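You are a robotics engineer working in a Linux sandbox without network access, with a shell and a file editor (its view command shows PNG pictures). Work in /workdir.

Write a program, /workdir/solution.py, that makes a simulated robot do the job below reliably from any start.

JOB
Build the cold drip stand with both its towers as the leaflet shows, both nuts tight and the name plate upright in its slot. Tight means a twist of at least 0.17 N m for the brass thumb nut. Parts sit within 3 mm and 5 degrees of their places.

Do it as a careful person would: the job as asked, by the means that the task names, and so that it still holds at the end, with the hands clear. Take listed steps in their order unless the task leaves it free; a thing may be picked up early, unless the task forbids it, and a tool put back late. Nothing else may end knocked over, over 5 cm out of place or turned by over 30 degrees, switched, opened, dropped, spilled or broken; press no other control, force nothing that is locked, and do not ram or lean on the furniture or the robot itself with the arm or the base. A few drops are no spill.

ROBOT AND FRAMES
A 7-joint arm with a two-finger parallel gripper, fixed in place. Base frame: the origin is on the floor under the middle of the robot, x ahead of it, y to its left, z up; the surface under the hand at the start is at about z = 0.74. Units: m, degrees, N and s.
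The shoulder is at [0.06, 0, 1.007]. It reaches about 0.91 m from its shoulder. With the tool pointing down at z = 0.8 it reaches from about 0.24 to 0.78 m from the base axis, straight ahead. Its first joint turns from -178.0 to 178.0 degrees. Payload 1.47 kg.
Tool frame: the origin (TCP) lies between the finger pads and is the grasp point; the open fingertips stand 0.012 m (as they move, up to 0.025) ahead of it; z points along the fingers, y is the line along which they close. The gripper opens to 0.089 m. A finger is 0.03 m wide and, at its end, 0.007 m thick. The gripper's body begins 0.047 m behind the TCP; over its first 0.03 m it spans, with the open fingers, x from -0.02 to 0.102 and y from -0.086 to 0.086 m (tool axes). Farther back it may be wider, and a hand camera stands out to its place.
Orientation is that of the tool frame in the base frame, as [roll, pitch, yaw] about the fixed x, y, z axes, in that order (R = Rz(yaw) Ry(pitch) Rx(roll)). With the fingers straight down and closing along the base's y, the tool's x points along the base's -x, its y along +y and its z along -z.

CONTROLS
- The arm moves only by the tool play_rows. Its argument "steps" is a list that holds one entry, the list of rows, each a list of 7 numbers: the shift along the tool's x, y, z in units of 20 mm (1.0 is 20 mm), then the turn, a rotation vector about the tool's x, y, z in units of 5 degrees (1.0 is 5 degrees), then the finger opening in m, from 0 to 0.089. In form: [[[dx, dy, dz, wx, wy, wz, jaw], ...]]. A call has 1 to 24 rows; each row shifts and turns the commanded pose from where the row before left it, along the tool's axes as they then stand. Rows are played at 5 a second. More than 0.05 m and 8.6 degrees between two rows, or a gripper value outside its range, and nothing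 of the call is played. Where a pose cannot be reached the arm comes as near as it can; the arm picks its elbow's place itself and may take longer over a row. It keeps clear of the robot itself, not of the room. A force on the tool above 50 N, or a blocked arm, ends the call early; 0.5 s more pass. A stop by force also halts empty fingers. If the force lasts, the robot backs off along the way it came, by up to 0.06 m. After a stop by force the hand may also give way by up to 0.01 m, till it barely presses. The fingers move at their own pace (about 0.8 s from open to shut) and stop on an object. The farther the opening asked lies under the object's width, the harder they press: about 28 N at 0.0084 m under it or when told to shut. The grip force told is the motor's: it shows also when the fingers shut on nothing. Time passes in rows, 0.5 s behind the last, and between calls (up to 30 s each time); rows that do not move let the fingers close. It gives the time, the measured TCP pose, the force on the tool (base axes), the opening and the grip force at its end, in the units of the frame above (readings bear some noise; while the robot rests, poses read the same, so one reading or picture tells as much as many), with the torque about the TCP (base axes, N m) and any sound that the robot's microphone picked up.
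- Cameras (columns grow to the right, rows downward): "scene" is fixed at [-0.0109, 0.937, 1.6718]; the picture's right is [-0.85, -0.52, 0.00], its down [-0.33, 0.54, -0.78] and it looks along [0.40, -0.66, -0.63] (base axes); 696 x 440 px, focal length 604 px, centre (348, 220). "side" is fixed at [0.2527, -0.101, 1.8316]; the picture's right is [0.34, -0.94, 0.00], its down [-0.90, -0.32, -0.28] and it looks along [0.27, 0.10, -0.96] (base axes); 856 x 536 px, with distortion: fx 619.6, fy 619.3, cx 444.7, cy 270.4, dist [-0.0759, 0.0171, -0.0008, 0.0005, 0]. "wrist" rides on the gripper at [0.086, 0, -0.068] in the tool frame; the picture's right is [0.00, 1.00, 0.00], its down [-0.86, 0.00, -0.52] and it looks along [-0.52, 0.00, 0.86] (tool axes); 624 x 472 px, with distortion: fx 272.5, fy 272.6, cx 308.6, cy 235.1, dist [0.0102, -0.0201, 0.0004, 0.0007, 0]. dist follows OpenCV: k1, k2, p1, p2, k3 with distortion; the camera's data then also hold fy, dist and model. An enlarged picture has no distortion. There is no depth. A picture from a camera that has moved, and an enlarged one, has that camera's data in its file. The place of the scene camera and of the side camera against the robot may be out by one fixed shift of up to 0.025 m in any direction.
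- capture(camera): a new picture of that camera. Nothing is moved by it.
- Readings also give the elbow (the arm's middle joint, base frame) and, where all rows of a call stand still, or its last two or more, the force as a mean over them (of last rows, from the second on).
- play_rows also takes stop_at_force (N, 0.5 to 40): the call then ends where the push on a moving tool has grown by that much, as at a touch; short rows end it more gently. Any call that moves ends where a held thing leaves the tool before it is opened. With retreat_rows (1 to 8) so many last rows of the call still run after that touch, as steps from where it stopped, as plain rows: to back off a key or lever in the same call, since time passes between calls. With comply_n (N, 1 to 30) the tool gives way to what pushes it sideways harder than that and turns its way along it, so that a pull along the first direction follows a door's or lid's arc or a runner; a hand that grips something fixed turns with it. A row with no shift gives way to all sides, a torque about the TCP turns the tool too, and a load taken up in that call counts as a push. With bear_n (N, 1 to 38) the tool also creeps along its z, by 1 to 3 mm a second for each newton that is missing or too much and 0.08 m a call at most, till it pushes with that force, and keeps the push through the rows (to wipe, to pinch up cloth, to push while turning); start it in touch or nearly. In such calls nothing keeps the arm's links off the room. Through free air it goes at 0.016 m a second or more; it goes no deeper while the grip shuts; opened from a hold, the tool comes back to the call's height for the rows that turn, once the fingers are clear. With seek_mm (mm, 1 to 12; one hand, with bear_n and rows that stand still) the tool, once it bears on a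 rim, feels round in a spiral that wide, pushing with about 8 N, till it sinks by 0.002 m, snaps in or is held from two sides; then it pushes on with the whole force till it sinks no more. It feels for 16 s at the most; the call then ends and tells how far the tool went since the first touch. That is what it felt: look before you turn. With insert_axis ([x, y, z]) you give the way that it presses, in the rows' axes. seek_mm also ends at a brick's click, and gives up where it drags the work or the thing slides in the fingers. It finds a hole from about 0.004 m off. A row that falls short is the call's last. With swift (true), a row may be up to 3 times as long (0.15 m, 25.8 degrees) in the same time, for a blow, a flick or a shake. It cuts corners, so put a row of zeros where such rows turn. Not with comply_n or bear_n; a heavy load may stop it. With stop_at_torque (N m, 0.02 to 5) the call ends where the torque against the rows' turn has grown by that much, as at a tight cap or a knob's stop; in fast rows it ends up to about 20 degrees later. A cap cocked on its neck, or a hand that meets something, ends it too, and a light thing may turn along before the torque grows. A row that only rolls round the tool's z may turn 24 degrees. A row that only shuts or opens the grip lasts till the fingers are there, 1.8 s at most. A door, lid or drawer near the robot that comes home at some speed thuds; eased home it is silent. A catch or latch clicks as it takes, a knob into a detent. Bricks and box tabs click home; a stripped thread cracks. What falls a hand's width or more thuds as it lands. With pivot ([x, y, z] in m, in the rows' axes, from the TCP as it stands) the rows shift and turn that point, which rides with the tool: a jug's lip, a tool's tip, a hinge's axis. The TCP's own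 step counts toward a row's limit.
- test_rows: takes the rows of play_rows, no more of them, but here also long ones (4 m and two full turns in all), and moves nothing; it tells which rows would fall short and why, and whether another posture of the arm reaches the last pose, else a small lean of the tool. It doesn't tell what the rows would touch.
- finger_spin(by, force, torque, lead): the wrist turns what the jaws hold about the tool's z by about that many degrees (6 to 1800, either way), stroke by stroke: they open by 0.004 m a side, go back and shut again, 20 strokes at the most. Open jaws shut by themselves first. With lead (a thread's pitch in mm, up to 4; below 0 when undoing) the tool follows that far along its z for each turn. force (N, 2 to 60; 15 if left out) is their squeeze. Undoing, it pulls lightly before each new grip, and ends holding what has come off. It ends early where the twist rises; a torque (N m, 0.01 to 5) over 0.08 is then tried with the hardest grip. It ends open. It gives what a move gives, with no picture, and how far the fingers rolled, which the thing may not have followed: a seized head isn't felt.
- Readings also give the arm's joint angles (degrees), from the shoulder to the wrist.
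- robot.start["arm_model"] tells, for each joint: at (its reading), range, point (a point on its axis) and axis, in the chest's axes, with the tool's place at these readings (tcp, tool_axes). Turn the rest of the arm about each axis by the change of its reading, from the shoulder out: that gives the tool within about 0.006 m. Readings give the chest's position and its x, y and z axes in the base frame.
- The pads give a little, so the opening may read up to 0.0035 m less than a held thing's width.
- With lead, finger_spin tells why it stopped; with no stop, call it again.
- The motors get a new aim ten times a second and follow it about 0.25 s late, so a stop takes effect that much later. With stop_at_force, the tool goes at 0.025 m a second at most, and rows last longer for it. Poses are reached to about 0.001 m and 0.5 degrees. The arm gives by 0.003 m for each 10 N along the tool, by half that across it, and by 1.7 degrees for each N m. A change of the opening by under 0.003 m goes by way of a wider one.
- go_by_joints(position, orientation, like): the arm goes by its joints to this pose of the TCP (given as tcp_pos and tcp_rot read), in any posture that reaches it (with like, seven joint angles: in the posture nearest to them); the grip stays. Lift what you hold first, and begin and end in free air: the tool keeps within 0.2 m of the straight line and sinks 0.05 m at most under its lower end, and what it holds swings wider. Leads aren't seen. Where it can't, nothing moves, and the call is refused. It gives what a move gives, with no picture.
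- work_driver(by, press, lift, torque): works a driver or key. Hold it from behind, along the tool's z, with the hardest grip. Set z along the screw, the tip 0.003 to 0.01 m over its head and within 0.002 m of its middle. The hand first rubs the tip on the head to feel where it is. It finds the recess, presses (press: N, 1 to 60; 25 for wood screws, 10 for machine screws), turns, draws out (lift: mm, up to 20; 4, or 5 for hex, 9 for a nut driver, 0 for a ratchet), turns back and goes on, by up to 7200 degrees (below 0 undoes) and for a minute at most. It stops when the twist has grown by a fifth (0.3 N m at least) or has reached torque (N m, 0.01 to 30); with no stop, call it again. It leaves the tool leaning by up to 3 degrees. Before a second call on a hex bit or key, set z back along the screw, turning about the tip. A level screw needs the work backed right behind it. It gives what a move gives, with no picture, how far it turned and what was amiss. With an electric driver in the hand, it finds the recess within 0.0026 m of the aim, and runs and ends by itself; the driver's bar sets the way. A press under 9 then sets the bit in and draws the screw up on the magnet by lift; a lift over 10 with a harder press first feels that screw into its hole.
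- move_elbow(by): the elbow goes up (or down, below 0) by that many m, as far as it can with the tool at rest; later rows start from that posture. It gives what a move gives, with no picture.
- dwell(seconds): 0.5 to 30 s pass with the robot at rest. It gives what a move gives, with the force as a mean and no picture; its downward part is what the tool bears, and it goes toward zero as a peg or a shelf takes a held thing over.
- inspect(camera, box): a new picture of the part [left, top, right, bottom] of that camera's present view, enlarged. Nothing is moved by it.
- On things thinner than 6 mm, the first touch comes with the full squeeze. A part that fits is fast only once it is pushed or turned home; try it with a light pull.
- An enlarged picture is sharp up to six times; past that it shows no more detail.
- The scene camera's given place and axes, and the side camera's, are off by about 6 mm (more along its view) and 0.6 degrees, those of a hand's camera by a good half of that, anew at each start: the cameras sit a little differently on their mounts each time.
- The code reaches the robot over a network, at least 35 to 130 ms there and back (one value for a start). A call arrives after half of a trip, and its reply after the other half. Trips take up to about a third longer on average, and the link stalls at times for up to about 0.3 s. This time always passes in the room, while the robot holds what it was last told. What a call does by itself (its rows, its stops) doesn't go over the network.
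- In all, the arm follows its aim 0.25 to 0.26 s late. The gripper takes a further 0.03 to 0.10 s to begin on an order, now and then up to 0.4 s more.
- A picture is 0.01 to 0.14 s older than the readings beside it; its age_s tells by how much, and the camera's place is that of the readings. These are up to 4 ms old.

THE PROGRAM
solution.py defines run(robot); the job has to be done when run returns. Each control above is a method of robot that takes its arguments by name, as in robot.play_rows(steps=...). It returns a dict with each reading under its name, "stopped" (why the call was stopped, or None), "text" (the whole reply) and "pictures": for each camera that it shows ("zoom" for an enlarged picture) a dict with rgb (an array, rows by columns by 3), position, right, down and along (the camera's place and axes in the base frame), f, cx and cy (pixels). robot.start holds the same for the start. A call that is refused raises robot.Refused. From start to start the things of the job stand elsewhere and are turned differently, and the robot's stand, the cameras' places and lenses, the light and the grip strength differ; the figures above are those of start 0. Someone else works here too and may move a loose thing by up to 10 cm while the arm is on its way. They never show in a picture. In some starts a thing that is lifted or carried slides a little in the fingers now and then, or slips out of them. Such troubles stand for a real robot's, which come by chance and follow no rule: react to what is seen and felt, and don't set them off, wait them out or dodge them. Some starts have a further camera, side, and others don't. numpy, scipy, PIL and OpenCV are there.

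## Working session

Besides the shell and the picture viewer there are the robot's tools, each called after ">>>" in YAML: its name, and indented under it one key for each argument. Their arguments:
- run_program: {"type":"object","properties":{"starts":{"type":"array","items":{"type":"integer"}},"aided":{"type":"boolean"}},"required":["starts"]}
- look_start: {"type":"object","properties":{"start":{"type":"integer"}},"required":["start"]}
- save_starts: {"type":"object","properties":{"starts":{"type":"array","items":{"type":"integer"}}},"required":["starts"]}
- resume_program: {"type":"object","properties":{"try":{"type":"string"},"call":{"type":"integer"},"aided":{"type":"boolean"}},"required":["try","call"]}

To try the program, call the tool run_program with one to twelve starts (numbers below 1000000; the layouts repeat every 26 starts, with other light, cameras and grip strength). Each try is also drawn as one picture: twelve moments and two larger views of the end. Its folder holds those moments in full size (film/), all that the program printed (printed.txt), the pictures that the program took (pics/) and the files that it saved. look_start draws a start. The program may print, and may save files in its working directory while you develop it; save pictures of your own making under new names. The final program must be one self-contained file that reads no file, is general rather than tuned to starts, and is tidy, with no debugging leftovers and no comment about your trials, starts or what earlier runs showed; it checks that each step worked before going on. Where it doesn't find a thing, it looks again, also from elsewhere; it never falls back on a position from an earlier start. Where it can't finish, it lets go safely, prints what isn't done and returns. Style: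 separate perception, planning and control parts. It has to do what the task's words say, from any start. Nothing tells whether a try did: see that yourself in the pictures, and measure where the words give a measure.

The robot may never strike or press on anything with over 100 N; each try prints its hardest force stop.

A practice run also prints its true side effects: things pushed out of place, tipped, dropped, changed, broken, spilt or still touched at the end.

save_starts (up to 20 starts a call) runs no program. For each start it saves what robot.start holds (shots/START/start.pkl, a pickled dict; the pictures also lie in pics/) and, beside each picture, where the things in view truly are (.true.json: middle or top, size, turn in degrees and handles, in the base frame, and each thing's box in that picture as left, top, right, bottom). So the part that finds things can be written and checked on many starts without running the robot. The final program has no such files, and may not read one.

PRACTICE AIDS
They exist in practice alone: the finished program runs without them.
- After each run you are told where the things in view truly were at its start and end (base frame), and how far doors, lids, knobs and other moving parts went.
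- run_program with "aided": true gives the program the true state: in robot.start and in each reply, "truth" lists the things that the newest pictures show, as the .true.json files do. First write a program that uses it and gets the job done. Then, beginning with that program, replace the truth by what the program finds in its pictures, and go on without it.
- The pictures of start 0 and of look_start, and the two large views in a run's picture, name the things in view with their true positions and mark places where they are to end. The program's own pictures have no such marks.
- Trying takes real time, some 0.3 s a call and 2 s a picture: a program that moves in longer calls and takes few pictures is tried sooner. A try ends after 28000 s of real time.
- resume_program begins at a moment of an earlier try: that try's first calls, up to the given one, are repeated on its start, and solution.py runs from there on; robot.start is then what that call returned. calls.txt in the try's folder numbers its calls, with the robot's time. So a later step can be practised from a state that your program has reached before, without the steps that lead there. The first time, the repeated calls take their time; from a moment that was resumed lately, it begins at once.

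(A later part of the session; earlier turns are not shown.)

```bash
cd /workdir; ls; wc -l src/*.py
```

```text
build.py
dev
mont.py
pics
runs
shots
solution.py
solution_v4.py
src
src_v1
src_v3
src_v4
src_v5
start0
  479 src/a_data.py
  543 src/b_perception.py
  402 src/c_planning.py
  172 src/d_control.py
  372 src/e_job.py
 1968 total
```

```bash
cd /workdir; cat dev/lib.py; ls runs 2>/dev/null | tail -20; ls tries 2>/dev/null | tail -30
```

```text
import glob,pickle,json,time,sys
exec(''.join(open(f).read() for f in sorted(glob.glob('/workdir/src/[a-e]_*.py'))))
np.set_printoptions(suppress=True,precision=2,linewidth=190)
def mkview(s,mount):
    r=s['tcp_rot']; return View(s,frame(s['tcp_pos'],r[2],r[1],r[0]),s.get('width',.089),mount)
NAMES=dict(carafe=CARAFE,column=COLUMN,glass=GLASS,basket=BASKET,disc=DISC,valve=VALVE,tank=TANK,lid=LID)
def truth(st): return [(NAMES[t['name'].split()[-1]],frame((*t['centre'][:2],.74))) for t in json.load(open(f'/workdir/shots/{st%26}/pics/000_side.true.json'))['things']]
def start(st): return pickle.load(open(f'/workdir/shots/{st}/start.pkl','rb'))
def draw(view,rgb,items,scale=1):
    im=cv2.resize(rgb,None,fx=scale,fy=scale,interpolation=cv2.INTER_CUBIC) if scale!=1 else rgb.copy()
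    for edges,pose,col in items:
        _,px,_,sh=view.trace(edges,pose)
        for u in px[sh]: cv2.circle(im,tuple(np.int32(((u+.5)*scale-.5)*16)),14,col,-1,cv2.LINE_AA,4)
    return im
def sheet(ims,cols,name='a',w=None):
    w=w or ims[0].shape[1]; h=int(w*ims[0].shape[0]/ims[0].shape[1]); ims=[cv2.resize(i,(w,h),interpolation=cv2.INTER_AREA) for i in ims]
    ims+=[ims[0]*0]*(-len(ims)%cols)
    cv2.imwrite(f'/workdir/pics/{name}.png',np.vstack([np.hstack(ims[i:i+cols]) for i in range(0,len(ims),cols)])[...,::-1])
def shots(run):
    out=[]
    with open(f'/workdir/runs/{run}/shots.pk','rb') as f:
        while True:
            try: s=pickle.load(f)
            except EOFError: break
            s['rgb']=cv2.imdecode(s['png'],1)[...,::-1].copy(); out.append(s)
    return out
def vw(s,mount=None): return View(s,s['tool'],s['width'],mount or Mount(s['mount']))
KINDS={k.name:k for k in LEAFLET_ORDER}
def state(run,n):
    d=pickle.load(open(f'/workdir/runs/{run}/state_{n}.pkl','rb'))
    return Scene(d['table'], d['size'], d['stand'], d['leaflet'], [Part(KINDS[n], p) for n, p in d['loose']], [(KINDS[n], q) for n, q in d['built']])
FIX={'015_start1':[-1.87,2.7,1.48,-3.08,5.49,7.14,-2.02],'015_start3':[1.07,1.39,1.97,3.04,0.05,-0.7,-0.12],'015_start4':[1.42,0.1,-1.58,0.27,0.17,0.18,-1.03],'015_start5':[0.89,3.27,4.95,-0.06,-0.55,-1.06,-0.06],'015_start6':[-0.9,0.97,4.65,4.71,1.01,1.79,0.53],'015_start7':[2.83,-2.68,-4.19,-1.37,0.22,2.98,0.45]}
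import io,contextlib
def quiet(f,*a,**k):
    b=io.StringIO()
    with contextlib.redirect_stdout(b): r=f(*a,**k)
    return r,b.getvalue().strip()
def plan_view(sc,tools=(),name=None,scale=800):
    T=np.linalg.inv(sc.table); im=np.full((int(.8*scale),int(1.35*scale),3),255,np.uint8)
    px=lambda p:np.int32((carried(T,p)[...,:2]*(1,-1)+(.675,.4))*scale)
    h=np.array(sc.table_size)/2; cv2.polylines(im,[px(carried(sc.table,[(-h[0],-h[1],0),(h[0],-h[1],0),(h[0],h[1],0),(-h[0],h[1],0)]))],True,(0,120,0))
    for p in sc.known():
        cv2.polylines(im,[cv2.convexHull(px(p.points))],True,(0,0,0)); cv2.putText(im,p.kind.name.split()[-1][:6],tuple(px(p.middle)-(15,0)),0,.35,(0,0,200))
    cv2.polylines(im,[cv2.convexHull(px(carried(sc.leaflet,LEAFLET_SURFACE)))],True,(150,150,150))
    for tool,o in tools:
        for b in list(finger_boxes(o))+list(PALM_BOXES):
            for pts in np.split(corners([b]),2): cv2.polylines(im,[cv2.convexHull(px(carried(tool,pts)))],True,(255,0,0))
    if name: cv2.imwrite(f'/workdir/pics/{name}.png',im[...,::-1])
    return im
def pv(s):
    v=View.__new__(View); v.tool=s['tool']; v.mount=Mount(s['mount']); v.axes=np.stack([s['right'],s['down'],s['along']],1); v.focal=s['f']; v.centre=np.array([s['cx'],s['cy']]); return v
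def crops(run,p,n=3,half=.07,lo=0,hi=None):
    S=shots(run); c=[]
    for i,s in list(enumerate(S))[lo:hi]:
        v=pv(s); u=v.project(np.array(p)); h,w=s['rgb'].shape[:2]; sc=v.focal/np.linalg.norm(v.camera()[0]-p)
        if 30<u[0]<w-30 and 30<u[1]<h*.8: c.append((sc+i*.5,i,u,sc))
    out=[]
    for _,i,u,sc in sorted(c,key=lambda x:-x[0])[:n]:
        im=cv2.resize(cv2.getRectSubPix(S[i]['rgb'],(int(2*half*sc),)*2,tuple(map(float,u))),(300,300),interpolation=cv2.INTER_CUBIC); cv2.putText(im,'%s #%d'%(run[9:],i),(4,16),0,.5,(255,255,0)); out.append(im)
    return out+[np.zeros((300,300,3),np.uint8)]*(n-len(out))
def last_truth(run,name):
    for s in shots(run)[::-1]:
        t=[(x['centre'],x['tilt']) for x in s['truth'] or [] if name in x['name']]
        if len(t)==2: return t
def near(run,line,n=3):
    L=open(f'/workdir/runs/{run}/printed.txt').read().split('\n')[:line]
    return [int(l.split()[1]) for l in L if l.strip().startswith('shot')][-n:]
def faces(run,P,lo,hi,n=2,top=.033):
    c=[]
    for i,s in list(enumerate(shots(run)))[lo:hi]:
        v=pv(s); e=carried(np.linalg.inv(P),v.camera()[0]); g=np.sign(e[1])
        px=v.project(carried(P,[(g*.042,g*.005,-.004),(-g*.042,g*.005,-.004),(g*.042,g*.005,.037),(-g*.042,g*.005,.037)]))
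        h,w=s['rgb'].shape[:2]
        if (px>0).all() and (px<(w,h*.85)).all(): c.append((abs(e[1])/np.linalg.norm(e)**2*s['f'],i,s,px))
    out=[]
    for q,i,s,px in sorted(c,key=lambda x:-x[0])[:n]:
        im=cv2.warpPerspective(s['rgb'],cv2.getPerspectiveTransform(px.astype(np.float32),np.float32([(0,195),(400,195),(0,0),(400,0)])),(400,195),flags=cv2.INTER_CUBIC)
        cv2.putText(im,'%s #%d'%(run,i),(4,14),0,.45,(255,0,0)); out.append(im)
    return out+[np.zeros((195,400,3),np.uint8)]*(n-len(out))
import re,os
def cases(run):
    """each examine of a log: kind, reported middle, the three shots, state name, line"""
    out=[];sh=0;m=None
    for l in open(f'/workdir/runs/{run}/printed.txt'):
        if l.startswith('   shot'): sh=int(l.split()[1])
        if l.startswith('!! mishap'): m=l.split()[2]
        g=re.match(r'    lying (.*?) \[(.*?)\] (.*)',l)
        if g: out.append(dict(run=run,kind=KINDS[g[1]],site=np.array(g[2].split(),float)/1000,shot=sh,m=m,line=g[3]))
    return out
025_start22
025_start23
025_start25
026_start16
027_start20
028_start21
029_start13
030_start17
031_start52
031_start53
031_start54
031_start55
031_start56
031_start57
031_start58
031_start59
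031_start60
031_start61
031_start62
031_start63
```

```bash
cd /workdir; cat src/c_planning.py
```

```text
# ======================================================================================
# Planning
# ======================================================================================

FINGER_PLAY = 0.016     # by how much the fingers open wider than a part to take it
RELEASE_PLAY = 0.012    # and to let it go
LOOK_AHEAD = 0.020      # from the hand's lowest point down to a part's top when it is looked at
GRASP_GAP, SET_DOWN_GAP, TRAVEL_GAP = 0.005, 0.008, 0.020
NEAREST, FARTHEST = 0.15, UPPER_ARM + FOREARM - 0.010     # from the shoulder to the wrist
NEAREST_LEVEL = 0.084
MOST_TWIST, MOST_ROLL = 160, 25
RIGHTINGS = ((-28, 95), (-28, 80), (-15, 80), (-28, 65), (-15, 65))     # lean at the pick, and turn after it


class Polar(NamedTuple):
    """A pose of the tool as seen from the shoulder. The twist is its yaw against the bearing."""
    distance: float
    bearing: float
    twist: float = 0.0
    lean: float = 0.0
    roll: float = 0.0

    def at(self, z):
        x, y = carried(frame(SHOULDER, self.bearing), (self.distance, 0, 0))[:2]
        return tool_pose((x, y, z), self.bearing + self.twist, self.lean, self.roll)


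def polar(pose):
    x, y = pose[:2, 3] - SHOULDER[:2]
    bearing, yaw, lean, roll = np.degrees(np.arctan2(
        [y, pose[1, 0], pose[2, 0], -pose[2, 1]], [x, pose[0, 0], np.hypot(*pose[:2, 0]), -pose[2, 2]]))
    return Polar(np.hypot(x, y), bearing, wrapped(yaw - bearing), lean, roll)


def arm_joints(tool):
    """Flange, wrist and elbow for a pose of the tool, with the elbow straight up."""
    axis = tool[:3, 2]
    flange = tool[:3, 3] - WRIST_BACK * axis
    forearm = (flange - SHOULDER) * (1, 1, 0)
    for _ in range(3):
        aside = forearm - (forearm @ axis) * axis
        wrist = flange - WRIST_ASIDE * aside / np.linalg.norm(aside)
        span = wrist - SHOULDER
        level, length = np.hypot(*span[:2]), np.linalg.norm(span)
        outward = np.array([span[0], span[1], 0]) / level
        bend = np.arccos(np.clip((UPPER_ARM ** 2 + length ** 2 - FOREARM ** 2) / (2 * UPPER_ARM * length), -1, 1))
        rise = np.arctan2(span[2], level) + bend
        elbow = SHOULDER + UPPER_ARM * (np.cos(rise) * outward + np.sin(rise) * UP)
        slope = np.arctan2(wrist[2] - elbow[2], (wrist - elbow) @ outward) - FOREARM_KINK
        forearm = np.cos(slope) * outward + np.sin(slope) * UP
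    return flange, wrist, elbow


def in_reach(tool):
    span = arm_joints(tool)[1] - SHOULDER
    return NEAREST < np.linalg.norm(span) < FARTHEST and np.linalg.norm(span[:2]) > NEAREST_LEVEL


def drawn_in(way, z):
    """A polar pose at a height, drawn toward the shoulder as far as is needed to reach it."""
    while way.distance > 0.4 and not in_reach(way.at(z)):
        way = way._replace(distance=way.distance - 0.004)
    return way.at(z)


@dataclass
class Hand:
    """The fingers' opening and, if they hold one, the part's kind and its pose in the tool frame."""
    opening: float
    kind: Kind = None
    hold: np.ndarray = None

    def hang(self, tool):
        """How far the lowest point of hand and held part lies under the TCP."""
        points = corners(np.r_[finger_boxes(self.opening), PALM_BOXES])
        if self.kind is not None:
            points = np.r_[points, Part(self.kind, self.hold).points]
        return -(points @ tool[2, :3]).min()

    def above(self, tool, z):
        """The pose moved up or down until its lowest point is at a height."""
        return raised(tool, z + self.hang(tool) - tool[2, 3])


def box_gap(points, boxes):
    """The least distance of points in the tool frame from boxes or their mirrors."""
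    points = np.abs(points) * (0, 1, 0) + points * (1, 0, 1)
    outside = np.maximum(np.maximum(boxes[:, 0] - points[:, None], points[:, None] - boxes[:, 1]), 0)
    return np.sqrt(np.einsum("ijk,ijk->ij", outside, outside).min(initial=1))


class Room:
    """All that the arm has to keep clear of: the table, and points on what stands on it."""

    def __init__(self, scene, level=TABLE_Z):
        """The fingers may come right down to what lies at the level or under it."""
        self.points = scene.points().astype(np.float32)
        self.points[self.points[:, 2] < level + 0.002, 2] -= GRASP_GAP

    def gap(self, tool, hand):
        """The least distance of hand, arm and held part from the room, less what each must keep extra."""
        local = (self.points - tool[:3, 3].astype(np.float32)) @ tool[:3, :3].astype(np.float32)
        local = local[(np.abs(local) < (0.18, 0.14, 0.22)).all(1)]
        gaps = [box_gap(local, finger_boxes(hand.opening)), box_gap(local, PALM_BOXES) - 0.004,
                carried(tool, corners(PALM_BOXES))[:, 2].min() - TABLE_Z]
        if hand.kind is not None:
            gaps.append(Part(hand.kind, hand.hold).gap_to(local).min(initial=1))
        flange, wrist, elbow = arm_joints(tool)
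        neck = tool[:3, 3] - 0.17 * tool[:3, 2]
        strut = wrist + STRUT_ASIDE * np.cross(tool[:3, 2], flange - wrist) / WRIST_ASIDE
        fork = wrist + STRUT_LENGTH * (elbow - wrist) / FOREARM
        high = self.points[self.points[:, 2] > min(wrist[2], neck[2]) - 0.15]
        for start, end, radius in ((neck, flange, 0.050), (flange, wrist, 0.060), (wrist, elbow, 0.065), (strut, fork, 0.055)):
            share = np.clip((high - start) @ (end - start) / np.sum((end - start) ** 2), 0, 1)
            distances = np.linalg.norm(high - start - share[:, None] * (end - start), axis=1)
            gaps.append(distances.min(initial=start[2] - TABLE_Z) - radius)
        return min(gaps)

    def shaft_gap(self, tool, hand, height, least):
        """The least gap on the way straight down to a pose; the search ends once it is under least."""
        gap = np.inf
        for rise in spaced(0, height, 0.03):
            pose = raised(tool, rise)
            gap = min(gap, self.gap(pose, hand) if in_reach(pose) else -1)
            if gap < least:
                break
        return gap


@dataclass(eq=False)
class Grasp:
    """The pose of a part in the tool frame, and its width between the pads."""
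    hold: np.ndarray
    width: float

    @property
    def opening(self):
        return min(WIDEST, self.width + FINGER_PLAY)

    def tool(self, part):
        return part.pose @ np.linalg.inv(self.hold)

    def lookout(self, part):
        """The pose from which the part is looked at before it is gripped."""
        return Hand(self.opening).above(self.tool(part), part.top + LOOK_AHEAD)

    def taken(self, part, tool):
        """The hand once its fingers, at the measured pose, have centred the part and turned it into line."""
        x, _, z = (np.linalg.inv(tool) @ self.tool(part))[:3, 3]
        return Hand(self.width, part.kind, frame((x, 0, z), pitch=turn_between(tool, self.tool(part))[1]) @ self.hold)


def reach_down(point, yaw, lean, width):
    """The tool pose whose pads reach down to a point. With a lean, it lies toward their lower corner."""
    pose, tip = tool_pose((0, 0, 0), yaw, lean), fingertip(width)
    x, y, _ = carried(pose, (-PAD_HALF_WIDTH * np.clip(lean / 50, -1, 1), 0, tip))
    drop = tip * np.cos(np.radians(lean)) + PAD_HALF_WIDTH * abs(np.sin(np.radians(lean)))
    return shifted(pose, np.add(point, (-x, -y, drop)))


def top_grasp(kind, yaw, lean=0.0, width=None, bite=None):
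    """A grasp of an upright part, with the yaw and the lean in the part's frame."""
    width, bite = width or kind.width, bite or kind.bite
    return Grasp(np.linalg.inv(reach_down((0, 0, kind.height - bite), yaw, lean, width)), width)


def building_grasps(part):
    """Grasps with which a part can be put into its place."""
    if part.has_fallen:
        return []
    return [top_grasp(part.kind, yaw) for yaw in range(0, 360, 10 if part.kind.is_round else 180)]


def lying_grasps(part, turn, leans):
    """Grasps round the waist of a fallen part, with the camera turned from the side of its top."""
    kind, (low, high) = part.kind, part.kind.waist
    x, y, _ = part.pose[:3, 2]
    if not kind.is_round:
        x, y, _ = np.cross(UP, part.pose[:3, 0]) * np.copysign(1, np.cross(UP, part.pose[:3, 0]) @ (x, y, 0))
    grasps = []
    for lean, height in lattice(leans, [(low + high) / 2, high if tilt_of(part.pose) < 135 else low]):
        waist, width = carried(part.pose, (0, 0, height)), kind.width_at(height)
        bite = min(0.010, waist[2] - max(part.bottom, TABLE_Z) - 0.002)
        tool = reach_down(waist - (0, 0, bite), np.degrees(np.arctan2(y, x)) + turn, lean, width)
        grasps += [Grasp(np.linalg.inv(tool) @ part.pose @ frame(yaw=spin), width)
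                   for spin in range(0, 360, 20 if kind.is_round else 180)]
    return grasps


def end_grasps(part):
    """Grasps of a fallen round part between its foot and its top, from any side of its axis."""
    kind = part.kind
    if not kind.is_round or kind.height > WIDEST - RELEASE_PLAY:
        return []
    reach = frame((0, 0, -fingertip(kind.height)))
    return [Grasp(np.linalg.inv(frame((0, 0, kind.height / 2), spin, roll=roll) @ reach), kind.height)
            for spin in range(0, 360, 5) for roll in (90, -90)]


def righting_grasps(part):
    """Grasps that bring a part a step nearer to its place."""
    return lying_grasps(part, 0, [RIGHTINGS[0][0]]) if part.has_fallen else building_grasps(part)


def moving_grasps(part):
    """Grasps that only serve to move a part on the table."""
    kind = part.kind
    if part.has_fallen:
        leans = (0, 15, -15, 30, 45, 55)
        return lying_grasps(part, 0, leans) + lying_grasps(part, 180, leans) + end_grasps(part)
    if kind.is_round:
        ways = [(polar(part.pose).bearing - yaw_of(part.pose) + twist, kind.width) for twist in range(-150, 165, 15)]
    else:
        ways = [(0, kind.width), (180, kind.width), (90, kind.span), (270, kind.span)]
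    return [top_grasp(kind, yaw, lean, width, kind.deep_bite) for lean in (0, 10, -10, 20, -20, 30, -30, 38, 44, 50, 55)
            for yaw, width in ways]


def best_grasp(scene, part, grasps, twist=0.0):
    """The grasp with most room, least lean and least turning of the wrist; None if none is clear."""
    room, best, least_cost = Room(scene.without(part), part.bottom), None, np.inf
    for grasp in grasps:
        tool = grasp.tool(part)
        way = polar(tool)
        cost = abs(way.lean) / 15 + abs(way.roll) / 8 + abs(way.twist - twist) / 120
        if cost >= least_cost or abs(way.roll) > MOST_ROLL or abs(way.twist) > MOST_TWIST:
            continue
        if (Hand(grasp.opening).hang(tool) > tool[2, 3] - TABLE_Z
                or box_gap(Part(part.kind, grasp.hold).points, PALM_BOXES) < 0.003):
            continue
        gap = room.shaft_gap(tool, Hand(grasp.opening), grasp.lookout(part)[2, 3] - tool[2, 3] + 0.02, GRASP_GAP)
        cost += 200 * max(0.0, 0.022 - gap)
        if gap >= GRASP_GAP and cost < least_cost:
            best, least_cost = grasp, cost
    return best


def scene_at_turn(scene, kind):
    """The scene as it will be when the last part of a kind is fetched."""
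    earlier = LEAFLET_ORDER[:LEAFLET_ORDER.index(kind)]
    built = [(other, seat) for other in earlier for seat in other.seats]
    built += [(kind, seat) for seat in kind.seats if len(kind.seats) > 1]
    return replace(scene, built=built, loose=[part for part in scene.loose if part.kind not in earlier])


def must_make_way(scene, part):
    """Whether a part lies on the stand outside its seat, or the growing stand will keep the hand from it."""
    if part.is_on_stand or scene.base().gap_to(part.points).min() < 0.002:
        return part is not scene.landed(*scene.left_to_do()[0])
    if scene.base().gap_to(part.middle) > 0.22 and polar(part.pose).distance < polar(scene.stand).distance:
        return False
    later = scene_at_turn(scene, part.kind)
    if best_grasp(later, part, building_grasps(part)):
        return False
    grasps = moving_grasps(part)
    now, then = (best_grasp(state, part, grasps) for state in (replace(later, built=scene.built), later))
    return now is not None and then is not now


def free_spot(scene, part, hand, tilt, away_from=None):
    """The tool pose at which a part can be let go at a tilt so that it can be picked up in its turn."""
    others, kind = scene.without(part), part.kind
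    upright_lean = np.degrees(np.arctan2(hand.hold[0, 2], -hand.hold[2, 2]))
    lean = 0.0 if abs(hand.hold[1, 2]) > 0.9 else upright_lean - np.copysign(tilt, upright_lean)
    lowered = hand.above(tool_pose((0, 0, 0), 0, lean), TABLE_Z)
    if (carried(lowered, corners(PALM_BOXES))[:, 2].min() < TABLE_Z + SET_DOWN_GAP
            or Part(kind, lowered @ hand.hold).bottom > TABLE_Z + 0.008):
        return None

    half = np.array(scene.table_size) / 2
    spots = carried(scene.table, lattice(spaced(-half[0], half[0], 0.02), spaced(-half[1], half[1], 0.02), [0]))
    distances, radius = np.linalg.norm(spots[:, :2] - SHOULDER[:2], axis=1), kind.size[1] / 2
    space = np.min([other.gap_to(spots) for other in others.known()], 0) - radius
    nearest, farthest, margin = (0.36, 0.62, 0.07) if part.has_fallen else (0.28, 0.68, 0.03)
    usable = scene.on_table(spots, radius + margin) & (distances > nearest) & (distances < farthest) & (space > 0.02)
    if away_from is not None:
        usable &= away_from.gap_to(spots) > 0.15
    costs = np.linalg.norm(spots - part.middle, axis=1) + 6 * np.maximum(0, 0.055 - space)

    twist = polar(part.pose @ np.linalg.inv(hand.hold)).twist
    twists = np.copysign(90, [twist, -twist]) if part.has_fallen else [twist]
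    room, later = Room(others), scene_at_turn(others, kind)
    for spot in spots[usable][np.argsort(costs[usable])]:
        for twist in twists:
            tool = frame(yaw=polar(frame(spot)).bearing + twist) @ lowered
            tool = shifted(tool, (spot - Part(kind, tool @ hand.hold).middle) * (1, 1, 0))
            moved = Part(kind, tool @ hand.hold).settled()
            if (scene.on_table(moved.points, 0.02).all()
                    and room.shaft_gap(tool, hand, 0.09, SET_DOWN_GAP) >= SET_DOWN_GAP
                    and all(best_grasp(state, moved, righting_grasps(moved)) for state in (later, others))):
                return tool
    return None


@dataclass
class Move:
    """A part, its grasp, and the tool pose at which it is set down."""
    part: Part
    grasp: Grasp
    release: np.ndarray


def plan_move(scene, part, away_from=None):
    """How to stand a part up or to bring it where it can be gripped better; None if there is no way."""
    tilt = tilt_of(part.pose) if part.has_fallen else 0.0
    ways = [(lying_grasps(part, 0, [lean]), max(0.0, tilt - turn)) for lean, turn in RIGHTINGS
            if part.has_fallen and part.kind.rest_tilt(max(0.0, tilt - turn)) < max(1, tilt - 30)]
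    for grasps, tilt_after in ways + [(moving_grasps(part), tilt)]:
        grasp = best_grasp(scene, part, grasps)
        if grasp is not None:
            release = free_spot(scene, part, Hand(grasp.opening, part.kind, grasp.hold), tilt_after, away_from)
            if release is not None:
                return Move(part, grasp, release)
    return None


def plan_access(scene, part):
    """The move of a part, or else of a neighbour that keeps the hand from it; None if there is none."""
    neighbours = sorted(scene.without(part).loose, key=lambda other: other.gap_to(part.middle))[:8]
    groups = [[other] for other in neighbours] + [neighbours[:count] for count in range(2, len(neighbours) + 1)]
    blockers = (other for group in groups if best_grasp(scene.without(*group), part, moving_grasps(part))
                for other in group)
    return plan_move(scene, part) or next(filter(None, (plan_move(scene, other, part) for other in blockers)), None)


def placement(scene, seat, hand, twist):
    """The tool pose that brings the held part to its seat, with the fingers closing across the stand."""
    beside = [part for part in scene.built_parts() if apart(part.pose, seat) > 0.001] + scene.loose
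    room = Room(replace(scene, built=[], loose=beside))

    def cost(tool):
        gap, way = room.gap(tool, Hand(hand.kind.width + RELEASE_PLAY)), polar(tool)
        return 400 * max(0.0, 0.012 - gap) + abs(way.twist - twist) / 120 + 9 * (abs(way.twist) > MOST_TWIST)

    tool = np.linalg.inv(hand.hold)
    return min((seat @ frame(yaw=turn - yaw_of(tool)) @ tool for turn in (0, 180)), key=cost)


def grasp_in_place(scene, part, twist):
    """The grasp of a part on the stand, as if it had just been put there."""
    hand = Hand(part.kind.width, part.kind, top_grasp(part.kind, 0).hold)
    return Grasp(np.linalg.inv(placement(scene.without(part), part.pose, hand, twist)) @ part.pose, hand.opening)


def travel_floor(scene, hand):
    """The height at which hand and held part pass over every loose part, wherever it is."""
    tallest = max([part.kind.height for part in scene.loose] + [CARAFE.height if hand.kind is None else 0])
    return TABLE_Z + tallest + TRAVEL_GAP


def route(room, start, goal, hand, floor):
    """Legs of poses from start to goal: up, round the shoulder over all that is in the way, and down.

    Between the first leg and the last, hand and part stay above the floor. Without a room, that is all.
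    """
    first, last = polar(start), polar(goal)
    change = Polar(*np.abs(np.subtract(last, first)))
    level = np.hypot(change.distance, np.radians(change.bearing) * max(first.distance, last.distance))
    count = int(max(level / 0.025, (change.bearing + change.twist) / 8, (change.lean + change.roll) / 4)) + 2
    stations = [Polar(*values) for values in np.linspace(first, last, count)]
    needed = np.array([max(floor + hand.hang(station.at(0)), min(start[2, 3], goal[2, 3])) for station in stations])
    needed[0], needed[-1] = max(needed[0], start[2, 3]), max(needed[-1], goal[2, 3])

    @cache
    def is_clear(index, z):
        return room is None or room.gap(drawn_in(stations[index], z), hand) >= TRAVEL_GAP

    for _ in range(60):
        heights = ndimage.maximum_filter1d(needed, 3)
        heights = np.minimum(np.maximum.accumulate(heights), np.maximum.accumulate(heights[::-1])[::-1])
        heights = (heights - 0.03 * np.abs(np.arange(count)[:, None] - np.arange(count))).max(1)
        low = np.array([not is_clear(index, z) for index, z in enumerate(heights)])
        if not low.any():
            poses = [drawn_in(station, z) for station, z in zip(stations, heights)]
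            return [start, poses[0]], poses, [poses[-1], goal]
        needed[low] = heights[low] + 0.01
    return None


def survey_poses(scene, offset):
    """Poses from which the hand camera sees the whole table, shifted along it by the offset."""
    along = np.array([-1, -1 / 3, 1 / 3, 1]) * scene.table_size[0] / 3 + offset
    poses = []
    for spot in [(x, -0.18) for x in along] + [(x, 0.08) for x in along[::-1]]:
        distance, bearing = polar(scene.table @ frame((*spot, 0)))[:2]
        reachable = np.clip(distance, 0.42, 0.76)
        lean = 15 + np.degrees(np.arctan2(distance - reachable, 0.43))
        poses.append(Polar(reachable, bearing, 0, lean).at(TABLE_Z + 0.43) @ frame(-CAMERA_AT))
    return poses


def close_poses(scene, site):
    """Views of a site from three sides, from as low as the room allows even with the next part built in."""
    room = Room(replace(scene, built=scene.built + scene.left_to_do()[:1]))
    distance, bearing = polar(frame(site))[:2]
    poses = []
    for twist in (-90, 0, 90):
        choices = [drawn_in(Polar(max(distance, 0.27), bearing, twist), z) for z in TABLE_Z + spaced(0.20, 0.36, 0.02)]
        poses.append(next((pose for pose in choices if room.gap(pose, Hand(WIDEST)) > 0.04), choices[-1]))
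    return poses
```

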